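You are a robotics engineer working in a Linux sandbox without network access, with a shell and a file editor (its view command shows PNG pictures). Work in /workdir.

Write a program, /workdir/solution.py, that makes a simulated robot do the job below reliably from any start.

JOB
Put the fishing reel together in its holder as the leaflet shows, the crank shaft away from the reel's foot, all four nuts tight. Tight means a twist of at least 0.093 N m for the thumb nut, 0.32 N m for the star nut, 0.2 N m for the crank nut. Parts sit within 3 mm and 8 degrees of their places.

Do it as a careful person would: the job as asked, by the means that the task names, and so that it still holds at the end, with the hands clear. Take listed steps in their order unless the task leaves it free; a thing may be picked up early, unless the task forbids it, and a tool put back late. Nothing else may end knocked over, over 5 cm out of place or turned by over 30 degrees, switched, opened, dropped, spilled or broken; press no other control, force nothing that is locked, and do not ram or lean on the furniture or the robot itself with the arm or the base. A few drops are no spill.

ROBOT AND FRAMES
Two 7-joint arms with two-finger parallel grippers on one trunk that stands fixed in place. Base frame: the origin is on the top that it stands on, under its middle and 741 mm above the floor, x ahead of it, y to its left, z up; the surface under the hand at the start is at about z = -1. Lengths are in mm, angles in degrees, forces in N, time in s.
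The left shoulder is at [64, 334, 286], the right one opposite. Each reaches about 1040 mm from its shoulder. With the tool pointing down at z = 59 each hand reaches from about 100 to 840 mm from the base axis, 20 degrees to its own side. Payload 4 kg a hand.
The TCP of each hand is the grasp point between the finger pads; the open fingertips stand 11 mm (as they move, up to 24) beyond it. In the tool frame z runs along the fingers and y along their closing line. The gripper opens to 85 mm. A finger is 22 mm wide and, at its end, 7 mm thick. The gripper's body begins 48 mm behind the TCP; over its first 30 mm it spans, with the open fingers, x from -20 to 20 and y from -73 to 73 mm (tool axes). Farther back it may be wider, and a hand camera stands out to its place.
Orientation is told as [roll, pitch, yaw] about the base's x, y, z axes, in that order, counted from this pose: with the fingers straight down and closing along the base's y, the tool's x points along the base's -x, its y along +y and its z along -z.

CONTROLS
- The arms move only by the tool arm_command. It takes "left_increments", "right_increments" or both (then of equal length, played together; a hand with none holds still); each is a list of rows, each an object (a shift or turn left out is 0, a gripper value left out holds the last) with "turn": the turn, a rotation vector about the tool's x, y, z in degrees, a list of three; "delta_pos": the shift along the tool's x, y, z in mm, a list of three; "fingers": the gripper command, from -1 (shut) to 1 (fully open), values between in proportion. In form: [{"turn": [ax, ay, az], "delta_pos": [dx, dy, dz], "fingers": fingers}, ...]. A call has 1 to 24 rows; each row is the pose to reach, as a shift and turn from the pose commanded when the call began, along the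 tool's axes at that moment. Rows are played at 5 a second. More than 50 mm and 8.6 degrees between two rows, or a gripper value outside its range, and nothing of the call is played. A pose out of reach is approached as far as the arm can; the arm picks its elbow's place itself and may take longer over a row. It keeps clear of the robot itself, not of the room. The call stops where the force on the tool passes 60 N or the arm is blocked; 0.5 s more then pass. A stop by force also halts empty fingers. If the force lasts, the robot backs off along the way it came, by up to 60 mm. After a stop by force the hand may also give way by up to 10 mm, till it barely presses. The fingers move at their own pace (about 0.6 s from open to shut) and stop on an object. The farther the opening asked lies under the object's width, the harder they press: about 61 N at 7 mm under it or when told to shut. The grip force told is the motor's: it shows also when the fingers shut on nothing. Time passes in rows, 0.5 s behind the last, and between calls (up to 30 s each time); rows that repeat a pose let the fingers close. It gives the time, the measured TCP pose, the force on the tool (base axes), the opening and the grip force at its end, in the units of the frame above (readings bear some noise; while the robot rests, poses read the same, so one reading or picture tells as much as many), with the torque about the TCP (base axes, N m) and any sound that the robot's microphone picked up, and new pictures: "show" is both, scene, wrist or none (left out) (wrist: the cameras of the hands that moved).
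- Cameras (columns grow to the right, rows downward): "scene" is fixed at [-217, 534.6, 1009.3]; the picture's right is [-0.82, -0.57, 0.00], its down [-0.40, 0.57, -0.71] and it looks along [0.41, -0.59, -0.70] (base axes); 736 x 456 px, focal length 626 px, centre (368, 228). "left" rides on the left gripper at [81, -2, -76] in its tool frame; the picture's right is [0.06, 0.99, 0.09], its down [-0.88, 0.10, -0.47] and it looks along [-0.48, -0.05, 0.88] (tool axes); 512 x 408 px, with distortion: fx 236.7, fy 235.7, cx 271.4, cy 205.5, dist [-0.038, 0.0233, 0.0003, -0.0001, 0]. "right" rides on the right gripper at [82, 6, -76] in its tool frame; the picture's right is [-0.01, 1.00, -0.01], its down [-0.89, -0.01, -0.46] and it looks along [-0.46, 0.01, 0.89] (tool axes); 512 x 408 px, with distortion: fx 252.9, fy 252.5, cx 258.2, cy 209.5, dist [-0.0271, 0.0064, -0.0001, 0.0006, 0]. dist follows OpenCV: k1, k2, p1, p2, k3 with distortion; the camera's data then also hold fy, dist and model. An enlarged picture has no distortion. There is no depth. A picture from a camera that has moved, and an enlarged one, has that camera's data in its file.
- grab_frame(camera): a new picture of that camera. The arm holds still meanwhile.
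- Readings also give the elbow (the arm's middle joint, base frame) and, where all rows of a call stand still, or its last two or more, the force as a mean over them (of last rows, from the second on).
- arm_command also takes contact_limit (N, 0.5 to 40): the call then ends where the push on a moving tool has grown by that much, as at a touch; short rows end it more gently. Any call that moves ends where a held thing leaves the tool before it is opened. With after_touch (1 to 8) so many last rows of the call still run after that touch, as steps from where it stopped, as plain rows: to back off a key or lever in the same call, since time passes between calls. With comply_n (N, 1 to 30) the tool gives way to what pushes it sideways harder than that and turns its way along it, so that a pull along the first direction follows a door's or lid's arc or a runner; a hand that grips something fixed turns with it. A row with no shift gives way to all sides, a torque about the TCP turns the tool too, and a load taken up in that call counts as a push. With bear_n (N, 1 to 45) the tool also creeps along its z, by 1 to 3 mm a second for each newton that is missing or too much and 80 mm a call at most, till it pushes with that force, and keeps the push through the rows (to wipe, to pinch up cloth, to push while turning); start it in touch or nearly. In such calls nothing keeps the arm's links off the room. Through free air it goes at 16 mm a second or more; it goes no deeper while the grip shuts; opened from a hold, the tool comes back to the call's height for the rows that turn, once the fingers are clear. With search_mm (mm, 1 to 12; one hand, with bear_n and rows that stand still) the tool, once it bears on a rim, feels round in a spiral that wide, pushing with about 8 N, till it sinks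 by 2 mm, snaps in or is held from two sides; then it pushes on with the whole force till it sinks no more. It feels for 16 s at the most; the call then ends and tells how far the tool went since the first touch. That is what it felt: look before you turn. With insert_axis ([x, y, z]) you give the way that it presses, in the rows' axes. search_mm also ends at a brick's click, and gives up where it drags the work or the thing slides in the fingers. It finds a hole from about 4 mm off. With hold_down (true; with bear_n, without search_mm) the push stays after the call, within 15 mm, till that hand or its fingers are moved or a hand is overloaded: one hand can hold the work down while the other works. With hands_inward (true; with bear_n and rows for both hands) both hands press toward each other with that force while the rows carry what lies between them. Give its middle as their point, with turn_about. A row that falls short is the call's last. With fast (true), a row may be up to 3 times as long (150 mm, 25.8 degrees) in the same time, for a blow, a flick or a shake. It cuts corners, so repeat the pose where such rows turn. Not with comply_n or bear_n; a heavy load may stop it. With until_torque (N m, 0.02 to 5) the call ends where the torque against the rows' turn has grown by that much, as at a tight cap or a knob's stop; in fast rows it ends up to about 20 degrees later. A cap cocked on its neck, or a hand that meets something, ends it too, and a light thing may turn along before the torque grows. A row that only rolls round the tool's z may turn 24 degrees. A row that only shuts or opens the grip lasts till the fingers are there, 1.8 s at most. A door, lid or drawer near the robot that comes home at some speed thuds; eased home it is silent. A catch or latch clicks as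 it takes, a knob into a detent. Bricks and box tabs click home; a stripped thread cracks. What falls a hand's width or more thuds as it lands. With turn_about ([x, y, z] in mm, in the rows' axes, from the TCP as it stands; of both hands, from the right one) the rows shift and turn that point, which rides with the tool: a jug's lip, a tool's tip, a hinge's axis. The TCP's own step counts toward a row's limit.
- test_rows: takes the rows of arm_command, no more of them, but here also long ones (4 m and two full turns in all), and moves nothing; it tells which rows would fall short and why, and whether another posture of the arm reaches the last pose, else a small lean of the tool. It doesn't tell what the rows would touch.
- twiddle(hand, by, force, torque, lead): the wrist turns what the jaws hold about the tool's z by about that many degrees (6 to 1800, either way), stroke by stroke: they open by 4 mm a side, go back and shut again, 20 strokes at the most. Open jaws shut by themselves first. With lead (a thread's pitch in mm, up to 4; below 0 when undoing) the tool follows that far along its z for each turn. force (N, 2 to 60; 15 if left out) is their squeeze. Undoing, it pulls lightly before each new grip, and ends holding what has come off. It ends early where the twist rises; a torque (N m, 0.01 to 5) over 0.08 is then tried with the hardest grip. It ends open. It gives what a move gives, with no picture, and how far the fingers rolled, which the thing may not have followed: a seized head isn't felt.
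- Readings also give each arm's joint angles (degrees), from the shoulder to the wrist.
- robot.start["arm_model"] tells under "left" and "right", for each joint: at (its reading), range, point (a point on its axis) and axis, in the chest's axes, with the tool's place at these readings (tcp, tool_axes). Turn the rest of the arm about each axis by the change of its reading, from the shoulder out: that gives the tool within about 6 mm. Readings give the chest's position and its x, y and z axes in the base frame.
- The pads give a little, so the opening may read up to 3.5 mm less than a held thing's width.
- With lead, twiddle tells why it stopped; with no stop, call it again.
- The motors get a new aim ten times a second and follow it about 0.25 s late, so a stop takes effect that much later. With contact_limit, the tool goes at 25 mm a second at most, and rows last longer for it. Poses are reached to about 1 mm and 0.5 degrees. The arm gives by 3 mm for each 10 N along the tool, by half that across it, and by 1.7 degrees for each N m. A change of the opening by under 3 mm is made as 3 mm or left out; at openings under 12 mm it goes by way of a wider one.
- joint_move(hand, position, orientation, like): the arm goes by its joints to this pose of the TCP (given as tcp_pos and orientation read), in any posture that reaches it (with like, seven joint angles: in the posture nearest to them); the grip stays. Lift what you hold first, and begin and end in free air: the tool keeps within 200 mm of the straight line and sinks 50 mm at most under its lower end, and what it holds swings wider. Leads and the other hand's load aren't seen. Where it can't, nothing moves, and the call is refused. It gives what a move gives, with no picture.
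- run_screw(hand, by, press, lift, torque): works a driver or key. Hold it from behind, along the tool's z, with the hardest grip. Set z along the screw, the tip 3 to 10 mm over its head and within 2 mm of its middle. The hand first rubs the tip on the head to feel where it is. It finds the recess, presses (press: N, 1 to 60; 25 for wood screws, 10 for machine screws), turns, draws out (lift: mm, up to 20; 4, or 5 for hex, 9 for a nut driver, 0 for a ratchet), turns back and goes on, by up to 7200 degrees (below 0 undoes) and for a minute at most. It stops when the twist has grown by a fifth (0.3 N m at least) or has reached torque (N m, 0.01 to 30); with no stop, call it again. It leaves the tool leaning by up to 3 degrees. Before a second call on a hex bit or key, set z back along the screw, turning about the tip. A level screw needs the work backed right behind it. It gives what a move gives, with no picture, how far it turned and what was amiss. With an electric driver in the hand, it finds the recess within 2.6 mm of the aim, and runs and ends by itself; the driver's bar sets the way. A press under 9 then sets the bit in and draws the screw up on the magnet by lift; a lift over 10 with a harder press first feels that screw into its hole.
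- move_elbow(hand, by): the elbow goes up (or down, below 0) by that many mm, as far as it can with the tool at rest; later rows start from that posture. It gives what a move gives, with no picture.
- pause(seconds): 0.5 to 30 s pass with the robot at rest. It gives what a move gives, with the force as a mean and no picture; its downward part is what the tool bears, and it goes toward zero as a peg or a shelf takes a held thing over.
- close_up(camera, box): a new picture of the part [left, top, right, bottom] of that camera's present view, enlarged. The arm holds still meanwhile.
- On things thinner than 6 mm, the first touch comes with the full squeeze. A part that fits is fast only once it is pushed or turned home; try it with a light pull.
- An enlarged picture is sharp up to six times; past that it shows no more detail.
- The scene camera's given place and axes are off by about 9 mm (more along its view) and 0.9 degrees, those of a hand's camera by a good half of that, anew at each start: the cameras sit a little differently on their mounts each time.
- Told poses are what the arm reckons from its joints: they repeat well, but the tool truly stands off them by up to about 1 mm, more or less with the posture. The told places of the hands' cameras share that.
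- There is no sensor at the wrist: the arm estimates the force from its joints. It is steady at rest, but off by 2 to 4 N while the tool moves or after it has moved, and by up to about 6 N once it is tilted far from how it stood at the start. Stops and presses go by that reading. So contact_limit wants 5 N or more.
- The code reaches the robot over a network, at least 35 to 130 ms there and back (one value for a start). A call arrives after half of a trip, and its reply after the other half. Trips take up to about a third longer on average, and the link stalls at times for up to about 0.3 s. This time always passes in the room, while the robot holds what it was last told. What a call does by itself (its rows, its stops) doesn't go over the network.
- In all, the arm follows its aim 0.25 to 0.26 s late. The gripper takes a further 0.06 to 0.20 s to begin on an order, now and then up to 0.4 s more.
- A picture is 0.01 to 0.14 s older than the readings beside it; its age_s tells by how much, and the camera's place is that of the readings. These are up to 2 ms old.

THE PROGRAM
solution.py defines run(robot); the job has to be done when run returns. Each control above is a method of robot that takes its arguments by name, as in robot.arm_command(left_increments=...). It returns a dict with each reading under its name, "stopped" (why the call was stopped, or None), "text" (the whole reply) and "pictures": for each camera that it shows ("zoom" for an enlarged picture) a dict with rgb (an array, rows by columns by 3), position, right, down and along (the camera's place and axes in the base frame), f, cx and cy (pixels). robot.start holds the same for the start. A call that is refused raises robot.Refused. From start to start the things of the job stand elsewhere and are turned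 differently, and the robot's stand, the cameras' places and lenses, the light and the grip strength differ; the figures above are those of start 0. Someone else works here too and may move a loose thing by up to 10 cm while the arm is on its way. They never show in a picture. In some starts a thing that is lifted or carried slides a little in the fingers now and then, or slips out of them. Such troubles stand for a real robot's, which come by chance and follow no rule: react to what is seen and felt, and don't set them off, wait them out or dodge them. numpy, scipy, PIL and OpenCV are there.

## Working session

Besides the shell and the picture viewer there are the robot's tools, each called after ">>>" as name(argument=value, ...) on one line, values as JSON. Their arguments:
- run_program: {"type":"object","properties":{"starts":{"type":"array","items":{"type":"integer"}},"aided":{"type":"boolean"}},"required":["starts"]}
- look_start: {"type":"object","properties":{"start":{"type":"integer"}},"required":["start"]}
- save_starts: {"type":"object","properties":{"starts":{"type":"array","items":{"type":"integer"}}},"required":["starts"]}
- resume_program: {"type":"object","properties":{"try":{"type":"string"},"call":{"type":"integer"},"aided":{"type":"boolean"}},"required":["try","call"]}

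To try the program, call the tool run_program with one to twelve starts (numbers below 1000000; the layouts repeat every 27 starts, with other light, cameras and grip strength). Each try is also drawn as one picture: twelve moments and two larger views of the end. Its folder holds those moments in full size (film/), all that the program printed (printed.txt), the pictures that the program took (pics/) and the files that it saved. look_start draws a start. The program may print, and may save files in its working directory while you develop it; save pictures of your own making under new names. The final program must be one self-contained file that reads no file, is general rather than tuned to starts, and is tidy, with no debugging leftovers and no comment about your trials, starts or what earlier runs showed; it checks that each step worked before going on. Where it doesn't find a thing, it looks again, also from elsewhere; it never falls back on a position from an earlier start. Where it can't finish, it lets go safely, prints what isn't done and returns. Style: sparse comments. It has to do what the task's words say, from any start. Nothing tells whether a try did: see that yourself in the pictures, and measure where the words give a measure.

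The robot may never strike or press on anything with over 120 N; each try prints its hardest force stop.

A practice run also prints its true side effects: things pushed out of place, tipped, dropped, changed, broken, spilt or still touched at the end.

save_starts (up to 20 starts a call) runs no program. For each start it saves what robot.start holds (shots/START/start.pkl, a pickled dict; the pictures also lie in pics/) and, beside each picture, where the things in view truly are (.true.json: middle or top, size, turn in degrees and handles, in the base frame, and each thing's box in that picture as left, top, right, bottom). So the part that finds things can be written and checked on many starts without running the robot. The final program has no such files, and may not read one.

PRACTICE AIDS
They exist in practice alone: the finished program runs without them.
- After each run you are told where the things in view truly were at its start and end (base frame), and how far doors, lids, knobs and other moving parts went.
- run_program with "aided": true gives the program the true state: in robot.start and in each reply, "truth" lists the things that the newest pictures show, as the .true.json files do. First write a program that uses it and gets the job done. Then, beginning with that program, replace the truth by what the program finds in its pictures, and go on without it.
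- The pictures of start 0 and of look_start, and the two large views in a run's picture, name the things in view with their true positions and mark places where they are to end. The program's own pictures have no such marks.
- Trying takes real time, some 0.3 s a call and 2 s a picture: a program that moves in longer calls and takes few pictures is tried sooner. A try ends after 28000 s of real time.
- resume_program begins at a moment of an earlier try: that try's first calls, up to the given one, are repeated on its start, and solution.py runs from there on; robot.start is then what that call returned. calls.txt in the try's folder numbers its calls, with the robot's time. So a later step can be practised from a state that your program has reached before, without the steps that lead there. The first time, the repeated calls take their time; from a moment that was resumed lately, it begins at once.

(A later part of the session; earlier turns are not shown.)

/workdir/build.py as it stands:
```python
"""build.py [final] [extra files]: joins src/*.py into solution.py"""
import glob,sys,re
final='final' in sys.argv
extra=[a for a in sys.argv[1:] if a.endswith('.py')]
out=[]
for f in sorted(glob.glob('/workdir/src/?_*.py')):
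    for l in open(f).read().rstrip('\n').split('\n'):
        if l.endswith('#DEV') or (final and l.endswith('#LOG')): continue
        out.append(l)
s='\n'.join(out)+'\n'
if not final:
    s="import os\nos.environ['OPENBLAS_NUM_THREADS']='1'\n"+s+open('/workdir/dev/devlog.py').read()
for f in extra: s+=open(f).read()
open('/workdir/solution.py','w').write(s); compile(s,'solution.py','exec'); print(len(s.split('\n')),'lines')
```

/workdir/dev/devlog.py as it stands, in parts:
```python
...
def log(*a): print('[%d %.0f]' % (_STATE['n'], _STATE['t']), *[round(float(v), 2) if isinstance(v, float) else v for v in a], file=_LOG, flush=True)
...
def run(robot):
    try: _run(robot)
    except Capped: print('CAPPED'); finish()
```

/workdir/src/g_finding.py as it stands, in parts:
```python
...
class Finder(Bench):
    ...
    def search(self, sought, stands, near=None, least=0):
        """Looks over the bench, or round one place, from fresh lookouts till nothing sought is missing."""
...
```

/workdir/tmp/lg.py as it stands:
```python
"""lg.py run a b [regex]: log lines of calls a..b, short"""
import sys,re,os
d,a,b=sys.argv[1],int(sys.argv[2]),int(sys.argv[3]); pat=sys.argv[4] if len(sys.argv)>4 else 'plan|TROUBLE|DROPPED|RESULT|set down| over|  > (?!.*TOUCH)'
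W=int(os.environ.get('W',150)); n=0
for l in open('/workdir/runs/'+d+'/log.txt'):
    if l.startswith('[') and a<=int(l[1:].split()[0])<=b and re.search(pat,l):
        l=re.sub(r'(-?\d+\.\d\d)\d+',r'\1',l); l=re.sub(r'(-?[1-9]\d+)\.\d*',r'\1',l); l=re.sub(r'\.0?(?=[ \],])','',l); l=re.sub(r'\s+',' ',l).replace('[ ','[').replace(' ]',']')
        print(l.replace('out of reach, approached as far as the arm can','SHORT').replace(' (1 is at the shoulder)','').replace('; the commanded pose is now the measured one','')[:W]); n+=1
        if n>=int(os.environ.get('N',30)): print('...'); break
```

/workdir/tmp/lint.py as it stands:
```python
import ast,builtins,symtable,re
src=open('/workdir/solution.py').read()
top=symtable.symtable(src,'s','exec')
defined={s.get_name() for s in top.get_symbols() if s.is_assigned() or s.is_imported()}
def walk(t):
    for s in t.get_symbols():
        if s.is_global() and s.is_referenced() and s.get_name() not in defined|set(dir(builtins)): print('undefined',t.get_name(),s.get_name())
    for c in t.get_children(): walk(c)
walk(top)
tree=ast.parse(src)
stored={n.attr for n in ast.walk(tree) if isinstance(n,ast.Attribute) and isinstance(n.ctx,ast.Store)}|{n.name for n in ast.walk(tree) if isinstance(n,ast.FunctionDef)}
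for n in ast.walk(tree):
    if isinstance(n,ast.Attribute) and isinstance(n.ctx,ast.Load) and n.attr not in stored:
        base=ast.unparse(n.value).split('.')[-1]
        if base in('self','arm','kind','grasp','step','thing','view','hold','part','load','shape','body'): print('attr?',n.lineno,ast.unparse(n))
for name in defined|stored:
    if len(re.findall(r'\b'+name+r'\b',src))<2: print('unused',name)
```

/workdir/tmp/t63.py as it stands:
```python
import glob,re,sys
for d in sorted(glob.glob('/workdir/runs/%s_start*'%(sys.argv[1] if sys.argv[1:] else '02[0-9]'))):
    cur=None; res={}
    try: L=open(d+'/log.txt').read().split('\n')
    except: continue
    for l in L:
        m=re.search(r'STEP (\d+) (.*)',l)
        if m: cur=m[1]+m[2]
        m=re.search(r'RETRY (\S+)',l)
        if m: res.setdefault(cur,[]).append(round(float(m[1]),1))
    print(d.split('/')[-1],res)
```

```bash
cd /workdir/tmp; W=210 N=14 python3 lg.py 026_start42 1414 1483 'aimed|down|seen|reel'; W=210 N=16 python3 lg.py 026_start42 2353 2420 'aimed|down|seen|reel|gripped|TRUE'; W=210 N=8 python3 lg.py 026_start42 2590 2711 'aimed|down|seen|TRUE'; grep "TRUE spacer\|TRUE bridge" ../runs/026_start42/log.txt | cut -c1-90 | tail -14
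```

```text
[1414 1765] seen 0.65 [-0.39 0.35 0.11 -0.06 0.16 0] | true [-0.9 -0.7 1.4] yaw -0 tilt 0 
[1440 1800] reel [-0.36 -0.37 0.02 0 -0 0.29] 0.63 | true [-0.1 0.1 1.2] yaw -0 tilt 0 
[1443 1801] reel [-0.05 0.21 0.01 0 0 -0.16] 0.67 | true [-0 -0.1 1.2] yaw -0 tilt 0 
[1444 1802] aimed [-0.14 0.41 99 0.1 0.34 0.02] 
[1447 1806] down 21 sag 0.39 [-0.36 0.24 82 0.1 0.34 0.02] [-1.4 -0.4 -0.2] 
[1450 1808] reel [0.07 -0.11 -0.01 0 -0 0.24] 0.68 | true [-0.1 -0 1.2] yaw -0 tilt 0 
[1453 1810] reel [0.21 -0.24 -0.01 0 0 -0.01] 0.67 | true [-0.3 0.2 1.2] yaw -0 tilt 0 
[1454 1811] aimed [-0.33 -0.28 100 0.01 -0.17 0.17] 
[1457 1815] down 20 sag 0.39 [0.74 0.08 81 -0.09 -0.17 0.17] [-0.2 -0.2 -0.1] 
[1460 1817] reel [0.14 -0.06 -0.02 0 0 0.29] 0.68 | true [-0.5 0.2 1.3] yaw -1 tilt 0 
[1463 1818] reel [0.13 -0.02 -0.02 -0 0 0.02] 0.67 | true [-0.6 0.3 1.3] yaw -1 tilt 0 
[1464 1819] aimed [-0.49 1.35 99 -0.19 0.33 -0.11] 
[1467 1823] down 21 sag 0.39 [0.03 0.3 82 -0.09 0.13 -0.12] [-4.9 -1.3 1.8] 
[1470 1826] reel [-0.01 -0.08 -0.01 0 0 0.05] 0.69 | true [-0.6 0.3 1.3] yaw -1 tilt 0 
...
[2353 3095] seen 0.51 [0.95 -0.16 4.67 -0.17 0.22 -0] | true [-0.1 1 0.3] yaw 0 tilt 0 
[2353 3095] seen 0.51 [0.81 -0.1 2.43 -0.16 0.23 -0] | true [-0.2 0.9 0.1] yaw 0 tilt 0 
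[2353 3095] seen 0.51 [0.69 -0.04 0.15 -0.15 0.23 -0] | true [-0.2 0.8 -0.2] yaw 0 tilt 0 
[2380 3135] gripped 41 0.61 [-0.92 -0.4 -0.3 -0.53 -0.43 0.17] bias [0.61 -0.03 -0.72 -0.1 0.33 -0.07] at [-1.3 -0.03 18] 
[2385 3141] TRUE star nut [208 -220 157] yaw -73 tilt 0 was [] 
[2386 3142] TRUE star nut [254 -298 157] yaw -33 tilt 0 was [[208, -220, 157]] 
[2390 3147] reel [-0.63 -0.29 0.11 -0.04 0.02 0.11] 0.56 | true [0.3 0.7 1.2] yaw -0 tilt 0 
[2393 3148] reel [0.05 -0.1 0.14 -0.04 0.02 -0.03] 0.57 | true [0.2 0.8 1.1] yaw -0 tilt 0 
[2394 3150] aimed [0.28 -0.14 128 0.02 0.24 -0.22] 
[2397 3154] down 22 sag 0.89 [-1.04 0.01 124 -0.03 0.32 0.28] [-0.7 -1 1.3] 
[2400 3155] reel [-0.14 0.05 -0.16 -0.03 0.03 0.17] 0.57 | true [0.4 -0.3 1.2] yaw -0 tilt 0 
[2403 3156] reel [-0.01 -0 -0.11 -0.03 0.02 -0.18] 0.57 | true [0.4 -0.3 1.3] yaw -0 tilt 0 
[2404 3158] aimed [0.36 0.1 127 0.04 -0.35 -0.2] 
[2407 3162] down 22 sag 0.89 [-0.71 -0.07 124 -0.04 0.18 0.19] [-0.8 -0.5 1.5] 
[2410 3163] reel [-0.1 -0.2 0.11 -0.03 0.01 0.07] 0.56 | true [0.4 -0.1 1.2] yaw -0 tilt 0 
[2413 3164] reel [0.14 0.06 -0 -0.03 0.02 -0.06] 0.6 | true [0.3 -0.2 1.2] yaw -0 tilt 0 
...
[2591 3342] down 22 sag 0.89 [0.13 0.51 125 -0.06 -0.25 -0.07] [0.5 -1.5 1.9] 
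[2598 3346] aimed [-0.11 -1.19 127 0.03 0.27 0.32] 
[2601 3349] down 23 sag 0.89 [0.33 -1.83 125 -0.45 -0.15 0.21] [-1.4 -0.4 2.2] 
[2608 3354] aimed [1.55 0.63 127 0.18 0.29 0.16] 
[2611 3357] down 22 sag 0.89 [2 0.07 125 -0.2 0.05 0.16] [-2.6 -0.3 2] 
[2618 3362] aimed [0.14 2.77 127 0.19 -0.31 0.05] 
[2622 3368] down 1.45 sag 0.89 [0.63 1.85 103 -0.09 0.2 0.06] [-3.1 -0.1 2.8] 
[2625 3375] TRUE star nut [275 -327 121] yaw -10 tilt 5 was [[261, -260, 157], [268, -301, 157]] 
...
[576 606]       TRUE spacer pillar [ 297. -371.   57.] yaw 21.0 tilt 0 was [[347.0, -356.0
[612 656]       TRUE spacer pillar [ 330. -263.  143.] yaw -153.0 tilt 0 was [[346.0, -217
[615 663]       TRUE spacer pillar [ 323. -268.   34.] yaw -151.0 tilt 0 was [[297.0, -371
[687 758]       TRUE spacer pillar [ 292. -301.  143.] yaw -137.0 tilt 0 was [[318.0, -354
[688 760]       TRUE spacer pillar [ 258. -331.  143.] yaw -122.0 tilt 0 was [[330.0, -263
[692 762]       TRUE spacer pillar [ 259. -332.   75.] yaw -122.0 tilt 0 was [[292.0, -301
[700 773]       TRUE spacer pillar [ 258. -332.   54.] yaw -122.0 tilt 0 was [[258.0, -331
[741 835]       TRUE spacer pillar [ 295. -369.   54.] yaw 33.0 tilt 0 was [[259.0, -332.0
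[1435 1792]       TRUE bridge plate [ 325. -280.  153.] yaw -96.0 tilt 2 was []
[1437 1797]       TRUE bridge plate [ 298. -330.  153.] yaw -93.0 tilt 3 was [[325.0, -280
[1476 1830]       TRUE bridge plate [ 298. -332.  109.] yaw -92.0 tilt 1 was [[325.0, -280
[1479 1835]       TRUE bridge plate [ 298. -332.  105.] yaw -91.0 tilt 1 was [[298.0, -330
[2111 2712]       TRUE bridge plate [ 298. -328.  106.] yaw -91.0 tilt 6 was [[298.0, -332
[2286 2961]       TRUE spacer pillar [ 258. -328.   54.] yaw -108.0 tilt 1 was [[258.0, -3
```

```bash
cd /workdir; python3 build.py; python3 tmp/lint.py | grep -v "undefined top"; rm -rf old/src_027; cp -r src old/src_027; df -h /workdir | tail -1
```

```text
2226 lines
unused __getattr__
/dev/vda        252G  8.6G   73G  11% /
```

>>> run_program(starts=[60,88,62,66,67,69,45,47], aided=true)

```text
start 60: the program ran to its end; ended at 1951 s after 1291 calls; force stops 0; side effects: none; picture: runs/027_start60/film.png
truly, at the start (base frame, mm): spacer pillar middle [211.0, -49.0, 16.0], turned 142.0 degrees; spacer pillar middle [181.0, -224.0, 16.0], turned 132.0 degrees; spacer pillar middle [482.0, 120.0, 16.0], turned -33.0 degrees; line spool middle [486.0, -358.0, 31.0], turned 178.0 degrees; bridge plate middle [311.0, 122.0, 28.0], turned -144.0 degrees; small gear middle [342.0, -540.0, 2.0], turned -84.0 degrees; large gear middle [430.0, -564.0, 0.0], turned 96.0 degrees; drag collar middle [263.0, -13.0, 5.0], turned 169.0 degrees; gear cover middle [179.0, -558.0, 9.0], turned -16.0 degrees; double crank middle [198.0, -359.0, 11.0], turned -101.0 degrees; thumb nut middle [342.0, -112.0, 3.0], turned 69.0 degrees; thumb nut middle [360.0, -371.0, 3.0], turned -51.0 degrees; star nut middle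 [410.0, -361.0, 2.0], turned 51.0 degrees; crank nut middle [520.0, -221.0, 4.0], turned 74.0 degrees; reel frame middle [355.0, -215.0, 60.0], turned -91.0 degrees; spool block middle [376.0, 8.0, 9.0], turned -123.0 degrees
truly, at the end (base frame, mm): spacer pillar middle [348.0, -251.0, 52.0], turned -67.0 degrees; line spool middle [350.0, -213.0, 55.0], turned -96.0 degrees; bridge plate middle [350.0, -213.0, 104.0], turned -94.0 degrees; drag collar middle [326.0, -211.0, 96.0], turned -135.0 degrees; gear cover middle [351.0, -213.0, 91.0], turned -94.0 degrees; double crank middle [327.0, -212.0, 133.0], turned -94.0 degrees; thumb nut middle [348.0, -252.0, 102.0], turned 131.0 degrees; thumb nut middle [353.0, -174.0, 103.0], turned 90.0 degrees; star nut middle [326.0, -211.0, 112.0], turned 168.0 degrees; crank nut middle [326.0, -211.0, 134.0], turned 171.0 degrees
Trying anew: the thumb nut has moved.

start 88: the program ran to its end; ended at 2295 s after 1499 calls; force stops 0; side effects: none; picture: runs/027_start88/film.png
truly, at the start (base frame, mm): spacer pillar middle [378.0, -235.0, 11.0], turned 15.0 degrees; spacer pillar middle [358.0, -369.0, 11.0], turned -135.0 degrees; spacer pillar middle [79.0, -251.0, 11.0], turned -161.0 degrees; line spool middle [125.0, -192.0, 26.0], turned 63.0 degrees; bridge plate middle [149.0, -30.0, 23.0], turned 27.0 degrees; small gear middle [147.0, -321.0, -3.0], turned -114.0 degrees; large gear middle [264.0, 21.0, -5.0], turned -162.0 degrees; drag collar middle [259.0, -441.0, 0.0], turned 20.0 degrees; gear cover middle [198.0, -515.0, 4.0], turned -50.0 degrees; double crank middle [433.0, -513.0, 6.0], turned -39.0 degrees; thumb nut middle [247.0, -396.0, -2.0], turned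 -148.0 degrees; thumb nut middle [198.0, -413.0, -2.0], turned -76.0 degrees; star nut middle [429.0, -256.0, -3.0], turned 165.0 degrees; spool block middle [364.0, -85.0, 4.0], turned -137.0 degrees; fishing line carton middle [526.0, -764.0, 141.0], turned -179.0 degrees; leaflet middle [589.0, -225.0, 123.0], turned -96.0 degrees
truly, at the end (base frame, mm): spacer pillar middle [245.0, -222.0, 47.0], turned -127.0 degrees; spacer pillar middle [235.0, -299.0, 46.0], turned -97.0 degrees; spacer pillar middle [201.0, -256.0, 47.0], turned -80.0 degrees; line spool middle [239.0, -260.0, 50.0], turned -50.0 degrees; bridge plate middle [240.0, -260.0, 98.0], turned -97.0 degrees; large gear middle [216.0, -258.0, 77.0], turned -110.0 degrees; drag collar middle [216.0, -257.0, 91.0], turned 102.0 degrees; gear cover middle [240.0, -261.0, 86.0], turned -97.0 degrees; double crank middle [216.0, -257.0, 128.0], turned -98.0 degrees; thumb nut middle [235.0, -299.0, 97.0], turned 178.0 degrees; thumb nut middle [244.0, -222.0, 98.0], turned -59.0 degrees; star nut middle [216.0, -258.0, 106.0], turned -58.0 degrees; crank nut middle [216.0, -258.0, 129.0], turned -82.0 degrees
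Trying anew: the small gear cannot be gripped where it is.

start 62: the program ran to its end; ended at 1467 s after 1015 calls; force stops 0; side effects: none; picture: runs/027_start62/film.png
truly, at the start (base frame, mm): spacer pillar middle [598.0, 98.0, 14.0], turned -134.0 degrees; spacer pillar middle [451.0, 42.0, 14.0], turned 176.0 degrees; spacer pillar middle [707.0, 407.0, 14.0], turned -19.0 degrees; line spool middle [568.0, 180.0, 29.0], turned 73.0 degrees; bridge plate middle [579.0, 456.0, 26.0], turned -46.0 degrees; small gear middle [540.0, 315.0, 0.0], turned -133.0 degrees; large gear middle [379.0, 350.0, -1.0], turned 25.0 degrees; drag collar middle [276.0, 95.0, 4.0], turned -94.0 degrees; gear cover middle [282.0, -36.0, 8.0], turned 17.0 degrees; double crank middle [429.0, -127.0, 10.0], turned 150.0 degrees; thumb nut middle [464.0, -42.0, 1.0], turned -122.0 degrees; thumb nut middle [268.0, 248.0, 1.0], turned 53.0 degrees; star nut middle [433.0, -3.0, 0.0], turned -162.0 degrees; crank nut middle [324.0, 71.0, 3.0], turned -112.0 degrees; reel frame middle [434.0, 188.0, 58.0], turned -129.0 degrees; leaflet middle [686.0, -13.0, 127.0], turned -128.0 degrees
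truly, at the end (base frame, mm): spacer pillar middle [457.0, 221.0, 50.0], turned -54.0 degrees; spacer pillar middle [402.0, 218.0, 50.0], turned -120.0 degrees; spacer pillar middle [405.0, 163.0, 50.0], turned -61.0 degrees; line spool middle [431.0, 192.0, 53.0], turned 136.0 degrees; bridge plate middle [431.0, 192.0, 102.0], turned -132.0 degrees; small gear middle [431.0, 193.0, 82.0], turned 173.0 degrees; large gear middle [414.0, 209.0, 81.0], turned -108.0 degrees; drag collar middle [413.0, 209.0, 95.0], turned -76.0 degrees; gear cover middle [431.0, 193.0, 90.0], turned -132.0 degrees; double crank middle [414.0, 209.0, 132.0], turned 47.0 degrees; thumb nut middle [405.0, 163.0, 101.0], turned -69.0 degrees; thumb nut middle [457.0, 222.0, 101.0], turned 113.0 degrees; star nut middle [413.0, 208.0, 110.0], turned -36.0 degrees; crank nut middle [413.0, 208.0, 133.0], turned 28.0 degrees; fishing line carton middle [396.0, -382.0, 34.0], turned -122.0 degrees

start 66: the program ran to its end; ended at 2032 s after 1367 calls; force stops 0; side effects: none; picture: runs/027_start66/film.png
truly, at the start (base frame, mm): spacer pillar middle [466.0, 293.0, 11.0], turned -175.0 degrees; spacer pillar middle [408.0, 95.0, 11.0], turned 161.0 degrees; spacer pillar middle [514.0, 546.0, 11.0], turned 24.0 degrees; line spool middle [337.0, 427.0, 26.0], turned -56.0 degrees; bridge plate middle [200.0, 521.0, 23.0], turned -113.0 degrees; small gear middle [298.0, -59.0, -3.0], turned -39.0 degrees; large gear middle [515.0, 238.0, -5.0], turned 21.0 degrees; drag collar middle [520.0, 422.0, 0.0], turned -80.0 degrees; gear cover middle [191.0, -105.0, 4.0], turned 161.0 degrees; double crank middle [372.0, -153.0, 6.0], turned -176.0 degrees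; thumb nut middle [474.0, 113.0, -2.0], turned 0.0 degrees; thumb nut middle [154.0, 384.0, -2.0], turned 101.0 degrees; star nut middle [221.0, 237.0, -3.0], turned -34.0 degrees; crank nut middle [205.0, 174.0, -1.0], turned 2.0 degrees; spool block middle [457.0, 440.0, 4.0], turned -94.0 degrees; reel frame middle [378.0, 225.0, 55.0], turned -94.0 degrees
truly, at the end (base frame, mm): spacer pillar middle [333.0, 230.0, 47.0], turned 134.0 degrees; spacer pillar middle [376.0, 265.0, 47.0], turned 156.0 degrees; spacer pillar middle [368.0, 188.0, 47.0], turned -70.0 degrees; line spool middle [372.0, 226.0, 50.0], turned -167.0 degrees; bridge plate middle [372.0, 226.0, 99.0], turned -96.0 degrees; large gear middle [348.0, 229.0, 77.0], turned 28.0 degrees; drag collar middle [348.0, 229.0, 91.0], turned -84.0 degrees; gear cover middle [372.0, 226.0, 86.0], turned -96.0 degrees; double crank middle [348.0, 229.0, 128.0], turned 81.0 degrees; thumb nut middle [376.0, 265.0, 98.0], turned 108.0 degrees; thumb nut middle [368.0, 187.0, 98.0], turned -39.0 degrees; star nut middle [348.0, 229.0, 107.0], turned 25.0 degrees; crank nut middle [348.0, 229.0, 129.0], turned 73.0 degrees

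start 67: the program ran to its end; ended at 1744 s after 1130 calls; force stops 0; side effects: none; picture: runs/027_start67/film.png
truly, at the start (base frame, mm): spacer pillar middle [470.0, 285.0, 14.0], turned 53.0 degrees; spacer pillar middle [414.0, 278.0, 14.0], turned -83.0 degrees; spacer pillar middle [392.0, -127.0, 30.0], turned -40.0 degrees; line spool middle [492.0, -162.0, 29.0], turned 160.0 degrees; bridge plate middle [326.0, 236.0, 26.0], turned 6.0 degrees; small gear middle [514.0, 258.0, 0.0], turned 167.0 degrees; large gear middle [223.0, -72.0, -1.0], turned 29.0 degrees; drag collar middle [117.0, 2.0, 4.0], turned -138.0 degrees; gear cover middle [193.0, -147.0, 8.0], turned -69.0 degrees; double crank middle [375.0, -412.0, 10.0], turned 103.0 degrees; thumb nut middle [361.0, -181.0, 1.0], turned 17.0 degrees; thumb nut middle [263.0, 125.0, 1.0], turned -35.0 degrees; star nut middle [377.0, -266.0, 0.0], turned 93.0 degrees; crank nut middle [91.0, -252.0, 3.0], turned 49.0 degrees; leaflet middle [678.0, -25.0, 127.0], turned -90.0 degrees; reel frame middle [365.0, -58.0, 58.0], turned -89.0 degrees
truly, at the end (base frame, mm): spacer pillar middle [360.0, -96.0, 50.0], turned -53.0 degrees; spacer pillar middle [322.0, -56.0, 50.0], turned -144.0 degrees; spacer pillar middle [361.0, -19.0, 50.0], turned -10.0 degrees; line spool middle [360.0, -57.0, 53.0], turned -127.0 degrees; bridge plate middle [361.0, -57.0, 102.0], turned -91.0 degrees; small gear middle [360.0, -58.0, 82.0], turned -85.0 degrees; drag collar middle [336.0, -57.0, 94.0], turned 147.0 degrees; gear cover middle [360.0, -57.0, 89.0], turned -91.0 degrees; double crank middle [337.0, -57.0, 131.0], turned -93.0 degrees; thumb nut middle [359.0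, -96.0, 101.0], turned 61.0 degrees; thumb nut middle [361.0, -18.0, 101.0], turned 41.0 degrees; star nut middle [337.0, -57.0, 110.0], turned -157.0 degrees; crank nut middle [337.0, -57.0, 132.0], turned 23.0 degrees
Trying anew: the drag collar has moved.

start 69: the program ran to its end; ended at 1779 s after 1272 calls; force stops 0; side effects: none; picture: runs/027_start69/film.png
truly, at the start (base frame, mm): spacer pillar middle [460.0, -320.0, 32.0], turned 12.0 degrees; spacer pillar middle [159.0, -152.0, 18.0], turned -91.0 degrees; spacer pillar middle [191.0, -269.0, 18.0], turned -129.0 degrees; line spool middle [497.0, -60.0, 33.0], turned 23.0 degrees; bridge plate middle [267.0, -7.0, 30.0], turned -111.0 degrees; small gear middle [248.0, -463.0, 4.0], turned -43.0 degrees; large gear middle [85.0, -20.0, 2.0], turned 142.0 degrees; drag collar middle [312.0, -202.0, 7.0], turned 45.0 degrees; gear cover middle [157.0, -629.0, 11.0], turned -75.0 degrees; double crank middle [374.0, -683.0, 13.0], turned 108.0 degrees; thumb nut middle [458.0, -319.0, 5.0], turned 138.0 degrees; thumb nut middle [470.0, -230.0, 5.0], turned 82.0 degrees; star nut middle [208.0, -220.0, 4.0], turned -73.0 degrees; crank nut middle [441.0, -251.0, 6.0], turned 13.0 degrees; spool block middle [383.0, -97.0, 11.0], turned -90.0 degrees; leaflet middle [613.0, -333.0, 130.0], turned -94.0 degrees
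truly, at the end (base frame, mm): spacer pillar middle [294.0, -368.0, 53.0], turned -6.0 degrees; spacer pillar middle [298.0, -291.0, 54.0], turned -94.0 degrees; spacer pillar middle [258.0, -328.0, 54.0], turned 123.0 degrees; line spool middle [296.0, -330.0, 57.0], turned 3.0 degrees; bridge plate middle [296.0, -331.0, 105.0], turned -93.0 degrees; drag collar middle [272.0, -329.0, 98.0], turned 177.0 degrees; gear cover middle [296.0, -331.0, 93.0], turned -93.0 degrees; double crank middle [272.0, -330.0, 135.0], turned -95.0 degrees; thumb nut middle [294.0, -369.0, 104.0], turned -163.0 degrees; thumb nut middle [299.0, -291.0, 105.0], turned 157.0 degrees; star nut middle [272.0, -329.0, 113.0], turned -54.0 degrees; crank nut middle [272.0, -329.0, 136.0], turned 99.0 degrees

start 45: the program ran to its end; ended at 2268 s after 1564 calls; force stops 0; side effects: none; picture: runs/027_start45/film.png
truly, at the start (base frame, mm): spacer pillar middle [504.0, 355.0, 16.0], turned -79.0 degrees; spacer pillar middle [554.0, 298.0, 16.0], turned 75.0 degrees; spacer pillar middle [293.0, 548.0, 16.0], turned -121.0 degrees; line spool middle [368.0, 434.0, 31.0], turned 7.0 degrees; bridge plate middle [404.0, 567.0, 28.0], turned -90.0 degrees; small gear middle [233.0, 193.0, 2.0], turned 6.0 degrees; large gear middle [153.0, -119.0, 1.0], turned 35.0 degrees; drag collar middle [445.0, 59.0, 6.0], turned 20.0 degrees; gear cover middle [185.0, 42.0, 10.0], turned 134.0 degrees; double crank middle [464.0, -75.0, 12.0], turned 20.0 degrees; thumb nut middle [296.0, 346.0, 3.0], turned 2.0 degrees; thumb nut middle [492.0, 315.0, 3.0], turned 107.0 degrees; star nut middle [532.0, 41.0, 2.0], turned 24.0 degrees; crank nut middle [178.0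, 346.0, 5.0], turned -43.0 degrees; spool block middle [457.0, 423.0, 9.0], turned -95.0 degrees; reel frame middle [372.0, 210.0, 60.0], turned -95.0 degrees
truly, at the end (base frame, mm): spacer pillar middle [328.0, 218.0, 52.0], turned -86.0 degrees; spacer pillar middle [373.0, 251.0, 52.0], turned 44.0 degrees; spacer pillar middle [361.0, 174.0, 52.0], turned 170.0 degrees; line spool middle [366.0, 212.0, 55.0], turned -106.0 degrees; bridge plate middle [367.0, 212.0, 104.0], turned -99.0 degrees; small gear middle [366.0, 212.0, 84.0], turned -64.0 degrees; drag collar middle [343.0, 216.0, 96.0], turned 39.0 degrees; gear cover middle [367.0, 212.0, 91.0], turned -99.0 degrees; double crank middle [343.0, 215.0, 133.0], turned -100.0 degrees; thumb nut middle [361.0, 173.0, 103.0], turned -61.0 degrees; thumb nut middle [372.0, 251.0, 103.0], turned -88.0 degrees; star nut middle [343.0, 215.0, 112.0], turned 120.0 degrees; crank nut middle [343.0, 215.0, 134.0], turned -27.0 degrees
Trying anew: the large gear has moved.

start 47: the program ran to its end; ended at 2767 s after 1946 calls; force stops 0; side effects: none; picture: runs/027_start47/film.png
truly, at the start (base frame, mm): spacer pillar middle [373.0, 301.0, 15.0], turned 143.0 degrees; spacer pillar middle [374.0, -18.0, 15.0], turned 103.0 degrees; spacer pillar middle [441.0, 173.0, 15.0], turned -96.0 degrees; line spool middle [657.0, 92.0, 30.0], turned -1.0 degrees; bridge plate middle [332.0, 395.0, 27.0], turned 48.0 degrees; small gear middle [485.0, 165.0, 1.0], turned -151.0 degrees; large gear middle [266.0, 190.0, -1.0], turned 50.0 degrees; drag collar middle [74.0, 154.0, 4.0], turned -109.0 degrees; gear cover middle [190.0, 44.0, 8.0], turned -143.0 degrees; double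 crank middle [265.0, -88.0, 10.0], turned 165.0 degrees; thumb nut middle [407.0, -86.0, 2.0], turned 83.0 degrees; thumb nut middle [523.0, 71.0, 2.0], turned 162.0 degrees; star nut middle [526.0, 15.0, 1.0], turned -77.0 degrees; crank nut middle [317.0, -143.0, 3.0], turned -117.0 degrees; leaflet middle [563.0, -182.0, 127.0], turned -138.0 degrees; reel frame middle [379.0, 100.0, 59.0], turned -139.0 degrees
truly, at the end (base frame, mm): spacer pillar middle [407.0, 129.0, 51.0], turned 135.0 degrees; spacer pillar middle [347.0, 81.0, 51.0], turned 126.0 degrees; spacer pillar middle [353.0, 136.0, 51.0], turned -42.0 degrees; line spool middle [377.0, 105.0, 54.0], turned 53.0 degrees; bridge plate middle [376.0, 105.0, 103.0], turned -141.0 degrees; small gear middle [376.0, 106.0, 83.0], turned 170.0 degrees; drag collar middle [362.0, 124.0, 95.0], turned -26.0 degrees; gear cover middle [377.0, 105.0, 90.0], turned -142.0 degrees; double crank middle [361.0, 124.0, 132.0], turned -150.0 degrees; thumb nut middle [407.0, 130.0, 102.0], turned -180.0 degrees; thumb nut middle [347.0, 81.0, 101.0], turned 118.0 degrees; star nut middle [361.0, 124.0, 110.0], turned 22.0 degrees; crank nut middle [361.0, 124.0, 133.0], turned -77.0 degrees; fishing line carton middle [246.0, -459.0, 75.0], turned -142.0 degrees
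Trying anew: the left arm was held up on its way.
```

```bash
cd /workdir/tmp; for s in 60 88 62 66 67 69 45 47; do python3 st.py 027_start$s | cut -c1-300; done; python3 t63.py 027
```

```text
027_start60 10 thumb nut@821 289s: L0>0 !nut_has_moved^ study(.53>.59 0=0) L0
027_start88 4 bridge plate@460 60s: L0 retry19.93
5 small gear@506 257s: L0>0-lost^ study(.67>.63 0=0) !where_it_is study(.63>.58 0=0) L0>0c35 L0
027_start62 
027_start66 
027_start67 7 drag collar@461 127s: L0>0 !collar_has_moved^ study(.48>.56 0=0) R0
027_start69 4 bridge plate@464 60s: R0 retry20.69
10 thumb nut@835 222s:^ study(.43>.54 0=0) R0
13 crank nut@1142 204s: R0 retry1.85 retry1.86 retry1.97
027_start45 4 bridge plate@345 50s: L0 retry21.71
6 large gear@434 166s: L0 !gear_has_moved^ study(.66>.59 0=0) L0
027_start47 4 bridge plate@337 54s: L0 retry21.54
13 crank nut@1365 835s: L0 slip !on_its_way^^^^^ study(.4>.49 0=0) L0
027_start45 {'4bridge plate': [21.7]}
027_start47 {'4bridge plate': [21.5]}
027_start60 {}
027_start62 {}
027_start66 {}
027_start67 {}
027_start69 {'4bridge plate': [20.7], '13crank nut': [1.9, 1.9, 2.0]}
027_start88 {'4bridge plate': [19.9]}
```

```bash
cd /workdir/tmp; grep -n "STEP 1[23]" ../runs/027_start47/log.txt; grep "TRUE double crank" ../runs/027_start47/log.txt | cut -c1-90 | tail -5; a=$(grep "STEP 12" ../runs/027_start47/log.txt | head -1 | sed 's/\[\([0-9]*\).*/\1/'); W=170 N=60 python3 lg.py 027_start47 $a 2000 'aimed|down|seen|SLID|started|stroke|turn |TROUBLE'
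```

```text
815:[1317 1868] STEP 12 crank
849:[1365 1932] STEP 13 crank nut
895:[1457 2028] STEP 13 crank nut
[1347 1913]       TRUE double crank [266. -89. 163.] yaw 165.0 tilt 0 was []
[1348 1914]       TRUE double crank [353.  76. 163.] yaw -153.0 tilt 1 was []
[1349 1916]       TRUE double crank [361. 124. 163.] yaw -141.0 tilt 0 was [[353.0, 76.0, 
[1361 1927]       TRUE double crank [362. 123. 132.] yaw -142.0 tilt 0 was [[353.0, 76.0, 
[1317 1868] seen 0.62 [-0.04 0.5 1.12 -0.09 0.27 -28] | true [-0.7 0 0.2] yaw -0 tilt 0 
[1356 1921] aimed [0.61 0.02 128 -0.14 0.08 0.07] 
[1360 1927] down 0.71 sag 0.5 [-0.27 0.36 107 -0.14 0.08 0.07] [-0.3 -1.7 -1.5] 
[1365 1932] seen 0.54 [-0.38 0.67 1.12 -0.16 0.04 -0.17] | true [0 -0.2 1] yaw -0 tilt 0 
[1387 1963] TROUBLE the left arm was held up on its way 
[1483 2065] aimed [-0.05 0.2 127 -0.12 0.01 0.02] 
[1485 2068] down 1.22 sag 0.78 [0.48 0.37 123 -0.05 -0.06 0.02] [-1.8 -2.1 -3.1] 
[1487 2075] started 233 0 [-1.1 -6.1 -0.4] [1.45 -24 122] 
[1492 2088] stroke 479 True -0.06 19 [-4 -1.7 -0.5] -90 
[1497 2099] stroke 719 True 0.06 19 [-0.8 -5.5 -2.9] -91 
[1502 2110] stroke 959 True -0.15 19 [-2.4 -4.8 -0.9] -91 
[1507 2122] stroke 1199 True -0.05 19 [-0.5 -3.6 -3.5] -91 
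[1512 2133] stroke 1439 True 0.12 19 [-1.3 -3.2 -3.8] -91 
[1517 2144] stroke 1679 True -0.06 19 [-3.7 -4.9 -1.9] -91 
[1522 2154] stroke 1919 True -0.13 19 [-1.7 -5.6 -2.9] -91 
[1527 2163] stroke 2000 True 0.03 19 [1 -5.7 -2.3] 31 
[1532 2170] turn 14 -0.08 0.03 [1 -2.6 -0.4] 19 
[1533 2171] turn 14 -0.02 0.03 [1.8 -2.6 -4.7] 19 
[1534 2172] turn 14 -0.12 0.03 [3.1 -4.4 -4.9] 19 
[1535 2172] turn 14 0 0.03 [1.5 -4.3 -1.8] 19 
[1536 2174] turn 14 -0.07 0.03 [0 -6.3 -2.7] 19 
[1537 2174] turn 14 0.03 0.03 [-0.9 -2.4 -2.6] 19 
[1538 2175] turn 14 -0.1 0.03 [0 -5.8 -2.3] 19 
[1539 2176] turn 14 -0.08 0.03 [0.4 -3.5 -3.2] 19 
[1540 2177] turn 14 -0.17 0.03 [0.3 -4.6 -3.2] 19 
[1541 2178] turn 14 -0.04 0.03 [0.1 -5.2 -3.4] 19 
[1542 2179] turn 14 -0.03 0.03 [0.2 -4.1 -3.2] 19 
[1543 2180] turn 14 0.01 0.03 [2.6 -5.7 -3.2] 19 
[1544 2181] turn 14 0.15 0.03 [0.6 -3.6 -1.5] 19 
[1545 2182] turn 14 0.14 0.03 [-0.1 -4.6 -3] 19 
[1546 2184] turn 14 0.08 0.03 [1.7 -5.4 -3.6] 20 
[1547 2185] turn 14 0.12 0.03 [1.8 -4.2 -3.8] 19 
[1552 2194] turn 14 0.3 -0.02 [2.2 -3.1 -2.6] 20 
[1553 2195] turn 8.2 0.14 -0.02 [2.3 -2.8 -2.8] 20 
[1554 2196] turn 12 0.24 -0.02 [0.5 -5.4 -3] 19 
[1555 2197] turn 10 0.26 -0.02 [1.6 -5.4 -4.2] 20 
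[1556 2198] turn 9.8 0.15 -0.02 [1.1 -3.1 -0.6] 20 
[1557 2199] turn 11 0.29 -0.02 [0.1 -3 -5] 19 
[1558 2200] turn 8.6 0.31 -0.02 [-1.7 -3.4 -0.9] 20 
[1559 2202] turn 7.8 0.17 -0.02 [2 -2 -3.1] 20 
[1560 2203] turn 9.93 0.12 -0.02 [-2 -0.5 -2.5] 19 
[1561 2204] turn 12 0.24 -0.02 [0.9 0.2 -2.7] 20 
[1562 2205] turn 10 0.21 -0.02 [-2.4 -0.3 -2.9] 20 
[1563 2206] turn 11 0.33 -0.02 [0.7 -1.3 -0.7] 19 
[1564 2206] turn 7 0.3 -0.02 [-0.7 1.8 -3.1] 19 
[1565 2208] turn 8.2 0.2 -0.02 [2.7 -0.2 -2] 20 
[1566 2208] turn 9 0.11 -0.02 [2.8 -0.5 -3.7] 19 
[1567 2209] turn 11 0.31 -0.02 [2.2 0.2 -2] 19 
[1568 2210] turn 7.8 0.18 -0.02 [1.7 -2.5 -1.6] 20 
[1569 2211] turn 11 0.02 -0.02 [3.5 -2.2 -2.6] 19 
[1570 2212] turn 13 0.23 -0.02 [2.5 -0.5 -2.8] 19 
[1571 2213] turn 11 0.23 -0.02 [1.8 -3.2 -4.2] 20 
[1572 2214] turn 10 0.2 -0.02 [1.1 -2.9 -4.2] 19 
[1573 2215] turn 11 0.2 -0.02 [2.3 -3 -2.1] 20 
[1574 2216] turn 11 0.18 -0.02 [0.8 -3.4 -3.7] 19 
[1579 2226] turn 12 0.32 -0.02 [2.6 -1.7 -2.5] 19 
[1580 2226] turn 7.2 0.32 -0.02 [3.1 -2.4 -3.2] 20 
[1581 2228] turn 7.2 0.2 -0.02 [-0.9 -1.6 -2.7] 20 
[1582 2228] turn 8.8 0.1 -0.02 [3.4 -1 -1.2] 19 
[1583 2229] turn 11 0.31 -0.02 [-0.1 -3 -3.1] 19 
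...
```

```bash
cd /workdir/tmp; cat > tq.py <<'E'
"""tq.py run...: tightening histories"""
import sys,re,numpy as np
for d in sys.argv[1:]:
    cur=None; seq=[]
    def flush():
        global seq
        if seq:
            a=np.array(seq); n=len(a); k=max(1,n//12)
            print(d[-7:],cur,'n',n,'deg',int(a[:,0].sum()),'w %.1f'%a[-1,2],' '.join('%d'%round(100*a[i:i+k,1].mean()) for i in range(n%k,n,k)))
        seq=[]
    for l in open('/workdir/runs/%s/log.txt'%d):
        m=re.search(r'STEP (\d+) (.*)',l)
        if m: flush(); cur=m[2]
        m=re.search(r'  turn (\S+) (\S+) .*\] (\S+)',l)
        if m: seq.append([float(x) for x in m.groups()])
        if ' seen ' in l: flush()
    flush()
E
python3 tq.py 027_start{47,60,88,62,66,67,69,45}; W=200 python3 lg.py 027_start47 1583 2000 'seen|stroke|reel'
```

```text
start47 thumb nut n 100 deg 1022 w 18.0 0 12 10 12 11 12 11 12 10 15 14 11
start47 thumb nut n 100 deg 978 w 17.2 10 12 10 8 11 11 14 10 15 13 14 11
start47 thumb nut n 27 deg 180 w 18.0 32 20 8 24 5 26 24 30 4 22 6 2 36
start47 thumb nut n 93 deg 1028 w 18.0 -4 0 5 0 4 -2 12 15 3 15 14 19 11
start47 star nut n 16 deg 191 w 41.5 4 15 29 14 12 13 14 6 -1 4 19 35 43 75 96 82
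start47 crank nut n 100 deg 1096 w 20.0 -6 18 23 20 23 18 20 16 26 19 19 18
start47 crank nut n 100 deg 988 w 19.5 22 25 18 18 19 24 22 27 22 22 19 18
start47 crank nut n 26 deg 148 w 19.5 34 32 42 37 26 42 42 38 24 34 31 36 29
start60 thumb nut n 64 deg 829 w 17.7 -4 2 1 1 -5 -6 -2 3 -5 6 12 22
start60 thumb nut n 38 deg 409 w 18.0 -24 -9 -9 6 11 17 21 9 3 12 8 34
start60 star nut n 17 deg 201 w 41.7 -9 -11 -15 -2 -3 -9 4 -9 6 4 12 17 36 71 62 85 99
start60 crank nut n 30 deg 323 w 20.1 -18 -19 -7 -8 -4 -4 18 23 34 32 23 28 24 25 34
start88 thumb nut n 21 deg 175 w 18.0 16 7 4 17 9 1 21 22 15 4 4 25 12 15 26 13 31 15 34 33 27
start88 thumb nut n 26 deg 276 w 17.2 -10 -4 8 1 8 6 10 12 12 16 24 27 29
start88 star nut n 18 deg 199 w 41.6 -6 -4 2 -3 -6 10 1 10 7 3 18 9 50 66 69 84 79 100
start88 crank nut n 15 deg 174 w 19.6 10 1 8 20 3 4 -6 10 15 -3 6 39 53 57 64
start62 thumb nut n 17 deg 200 w 17.7 2 5 -8 -10 -1 -9 8 -10 -11 -5 -2 10 12 25 32 28 32
start62 thumb nut n 18 deg 162 w 18.1 -5 -8 -2 5 3 0 -20 16 24 23 27 26 11 17 22 20 36 36
start62 star nut n 18 deg 202 w 41.2 -10 -4 0 3 -1 -1 -3 -16 -1 -14 7 39 53 53 56 72 95 91
start62 crank nut n 17 deg 185 w 19.6 -19 -12 -11 -20 -15 -10 -21 -21 -15 -18 -10 38 41 34 52 52 73
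start66 thumb nut n 26 deg 235 w 17.7 -7 -2 -8 0 7 1 24 18 31 27 17 15 24
start66 thumb nut n 100 deg 1249 w 17.7 -4 6 2 3 3 9 8 11 5 6 8 7
start66 thumb nut n 21 deg 160 w 18.0 20 4 30 24 28 20 12 10 10 10 17 24 17 -1 12 24 10 10 33 29 32
start66 star nut n 17 deg 190 w 41.5 8 24 3 5 5 2 9 -7 0 8 18 48 51 67 75 88 94
start66 crank nut n 88 deg 1028 w 19.2 -9 5 11 9 20 21 17 22 17 21 25 31
start67 thumb nut n 16 deg 182 w 17.2 -1 -4 -13 -2 9 -6 -4 11 -13 -1 4 21 22 26 34 39
start67 thumb nut n 24 deg 266 w 17.7 6 -6 4 -9 8 6 10 4 9 29 18 42
start67 star nut n 17 deg 197 w 41.2 -7 -7 -4 2 -16 -5 1 -9 -8 -14 6 33 43 64 78 78 86
start67 crank nut n 20 deg 197 w 19.1 7 -4 9 11 6 0 -4 1 6 10 0 15 44 53 44 44 36 52 54 69
start69 thumb nut n 19 deg 184 w 17.1 -14 -1 11 -2 16 -9 -11 6 12 5 20 18 23 19 24 29 31 30 40
start69 thumb nut n 26 deg 263 w 17.1 -3 1 2 5 3 5 9 24 17 20 22 28 29
start69 star nut n 19 deg 198 w 41.4 -1 1 7 8 15 9 -5 2 8 22 18 37 67 54 77 61 90 86 69
start69 crank nut n 16 deg 200 w 19.4 -16 -8 -2 -13 -7 -4 -10 1 -12 -3 -20 -20 13 46 51 55
start45 thumb nut n 20 deg 191 w 17.7 -5 11 6 4 -2 15 9 8 1 10 12 16 30 16 12 29 23 35 28 29
start45 thumb nut n 37 deg 358 w 18.0 2 11 5 10 15 16 18 11 5 26 20 17
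start45 star nut n 20 deg 199 w 41.5 -2 -5 -1 -3 -4 2 -10 3 -11 -3 5 39 55 69 69 65 79 70 86 91
start45 crank nut n 100 deg 1056 w 20.1 -1 18 19 26 20 16 18 26 17 26 20 21
start45 crank nut n 100 deg 1240 w 20.1 6 11 12 8 12 10 17 17 12 12 18 14
start45 crank nut n 27 deg 217 w 19.5 23 22 32 21 39 24 28 16 35 24 33 18 45
[1651 2308] reel [-0.09 0.13 0.21 -0.04 -0.02 0.1] 0.63 | true [-0.6 0 2.1] yaw 0 tilt 0 
[1652 2308] seen 0.5 [-0.26 0.32 0.63 -0.09 0.07 0] | true [-0.6 0.5 0.6] yaw -0 tilt 0 
[1660 2324] reel [0.18 -0.09 -0.29 -0.01 -0.01 -0.23] 0.69 | true [-0.7 0.1 2.4] yaw 0 tilt 0 
[1667 2336] stroke 80 False -0.14 19 [0.1 -1.1 -2.4] -33 
[1672 2347] stroke 298 True 0.09 20 [-2.9 -0.4 1] -88 
[1677 2358] stroke 537 True 0 20 [-3.4 0.8 0] -88 
[1682 2372] stroke 777 True 0.15 20 [-3.2 -1 0.1] -88 
[1687 2380] stroke 800 False -0.07 19 [-0.5 -2.6 -2.4] 74 
[1692 2389] stroke 1017 True 0.07 20 [-2.6 -0.2 -0.1] -89 
[1697 2401] stroke 1257 True 0.06 20 [-3.8 -0.5 -0.2] -89 
[1702 2410] stroke 1313 False -0.06 19 [-0.9 -0.9 -4.2] 49 
[1707 2420] stroke 1557 True 0.05 20 [-5 -0.9 0.1] -90 
[1712 2431] stroke 1797 True -0.04 20 [-3.2 0.3 0] -89 
[1717 2442] stroke 2000 True 0.04 19 [-3 -1.6 -0.8] -63 
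[1841 2587] reel [-0.33 0.32 -0.2 -0 -0.01 -1.54] 0.66 | true [-0.3 -0.1 2.6] yaw 2 tilt 0 
[1842 2587] seen 0.5 [0.21 0.65 1.32 -0.01 -0.1 -0] | true [-0.8 0.2 0.4] yaw -0 tilt 0 
[1851 2601] reel [-0.11 -0.27 0.02 -0 -0.01 1.61] 0.69 | true [-0.3 0.1 2.5] yaw 0 tilt 0 
[1858 2616] stroke 238 True 0.04 19 [-1.5 -2.3 -2] -86 
[1863 2630] stroke 478 True 0.12 19 [-1.3 -0.7 0.1] -86 
[1868 2642] stroke 718 True 0 19 [-2.6 -1.2 0.7] -86 
[1873 2654] stroke 958 True 0.1 19 [-0.9 -1.1 0.9] -86 
[1878 2666] stroke 1198 True 0.08 19 [-3.7 -3.2 0.3] -86 
[1883 2678] stroke 1438 True 0.16 19 [-4.2 -2.4 1.3] -86 
[1888 2690] stroke 1678 True 0.17 19 [-2.1 -0.7 -0.4] -86 
[1893 2703] stroke 1918 True 0.11 19 [-1.3 -1.6 1.2] -86 
[1898 2713] stroke 1978 False -0.02 19 [-1.1 -1.4 -3.4] 46 
[1903 2719] stroke 2000 True -0.03 19 [2.5 -2.2 -2.2] 73 
[1937 2753] reel [0 -0 0.3 -0.02 -0.02 0.46] 0.6 | true [-0.3 0 2.2] yaw -0 tilt 0 
[1938 2753] seen 0.49 [-0.45 0.56 1.04 -0.02 0.09 0] | true [-0.4 0.6 0.3] yaw 0 tilt 0 
```

```bash
cd /workdir/tmp; cat ../runs/027_*/log.txt | grep "    > " | sed 's/^\[[0-9 ]*\]//; s/[0-9.]\+/N/g' | cut -c1-170 | sort | uniq -c | sort -rn | head -12; python3 tq.py 02{0,2,3,6}_start* 2>/dev/null | head -0; for d in ../runs/02{2,3,6}_start*; do python3 tq.py $(basename $d); done | awk '{for(i=1;i<=NF;i++) if($i=="n" && $(i+1)>24) print}' | cut -c1-120; grep -n "" ../runs/027_start47/calls.txt | sed -n '1528,1536p' | cut -c1-260
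```

```text
     94      > stopped in row N (left hand): TOUCH
     69      > stopped in row N (right hand): TOUCH
      7      > stopped in row N (right hand): the torque grew by the amount asked; the commanded pose is now the measured one
      6      > stopped in row N (left hand): the torque grew by the amount asked; the commanded pose is now the measured one
      1      > heard: thud | stopped (left hand): the held thing left the tool; the commanded pose is now the measured one
start14 thumb nut n 38 deg 354 w 17.7 1 -6 5 24 23 22 9 12 5 22 23 21
start14 thumb nut n 26 deg 276 w 17.7 2 2 2 3 2 13 8 16 17 30 16 15 15
start14 crank nut n 26 deg 259 w 19.6 -4 -1 8 9 18 12 28 28 30 30 48 34 20
_start3 thumb nut n 26 deg 290 w 18.0 -10 -9 -4 -6 -2 2 10 4 11 22 23 26 17
_start3 crank nut n 25 deg 280 w 19.5 -8 -10 -14 -7 -7 -8 -11 8 26 48 46 55
_start5 thumb nut n 26 deg 243 w 17.0 8 4 12 6 26 12 16 13 23 12 24 12 20
start19 thumb nut n 25 deg 267 w 17.5 -8 4 -4 -1 11 10 11 10 18 24 20 30
_start2 crank nut n 25 deg 229 w 19.7 -3 -5 -6 -4 2 15 48 42 45 35 24 62
start23 thumb nut n 28 deg 268 w 18.0 -6 -4 2 -9 0 -4 26 20 26 20 2 24 4 26
start23 thumb nut n 26 deg 266 w 18.0 -1 -2 -3 8 12 4 10 18 20 13 28 23 12
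start23 crank nut n 33 deg 383 w 19.7 1 15 1 8 12 8 12 6 -4 -3 16 42 38 22 28 24
start37 thumb nut n 26 deg 252 w 17.3 -1 2 -5 4 8 17 10 10 19 23 23 31 33
start42 thumb nut n 100 deg 1271 w 17.3 -3 1 0 -2 -3 2 0 8 5 10 7 3
start42 star nut n 34 deg 425 w 41.6 -5 2 0 -2 -2 16 7 2 -2 -1 -4 -8 4 12 56 73 88
start63 thumb nut n 26 deg 267 w 17.3 15 8 12 2 14 -4 8 13 11 16 14 22 25
1528:1528 2164.2 s arm_command
1529:1529 2165.4 s arm_command
1530:1530 2166.6 s arm_command
1531:1531 2167.9 s arm_command
1532:1532 2169.6 s arm_command
1533:1533 2170.6 s arm_command
1534:1534 2171.6 s arm_command
1535:1535 2172.5 s arm_command
1536:1536 2173.5 s arm_command
```

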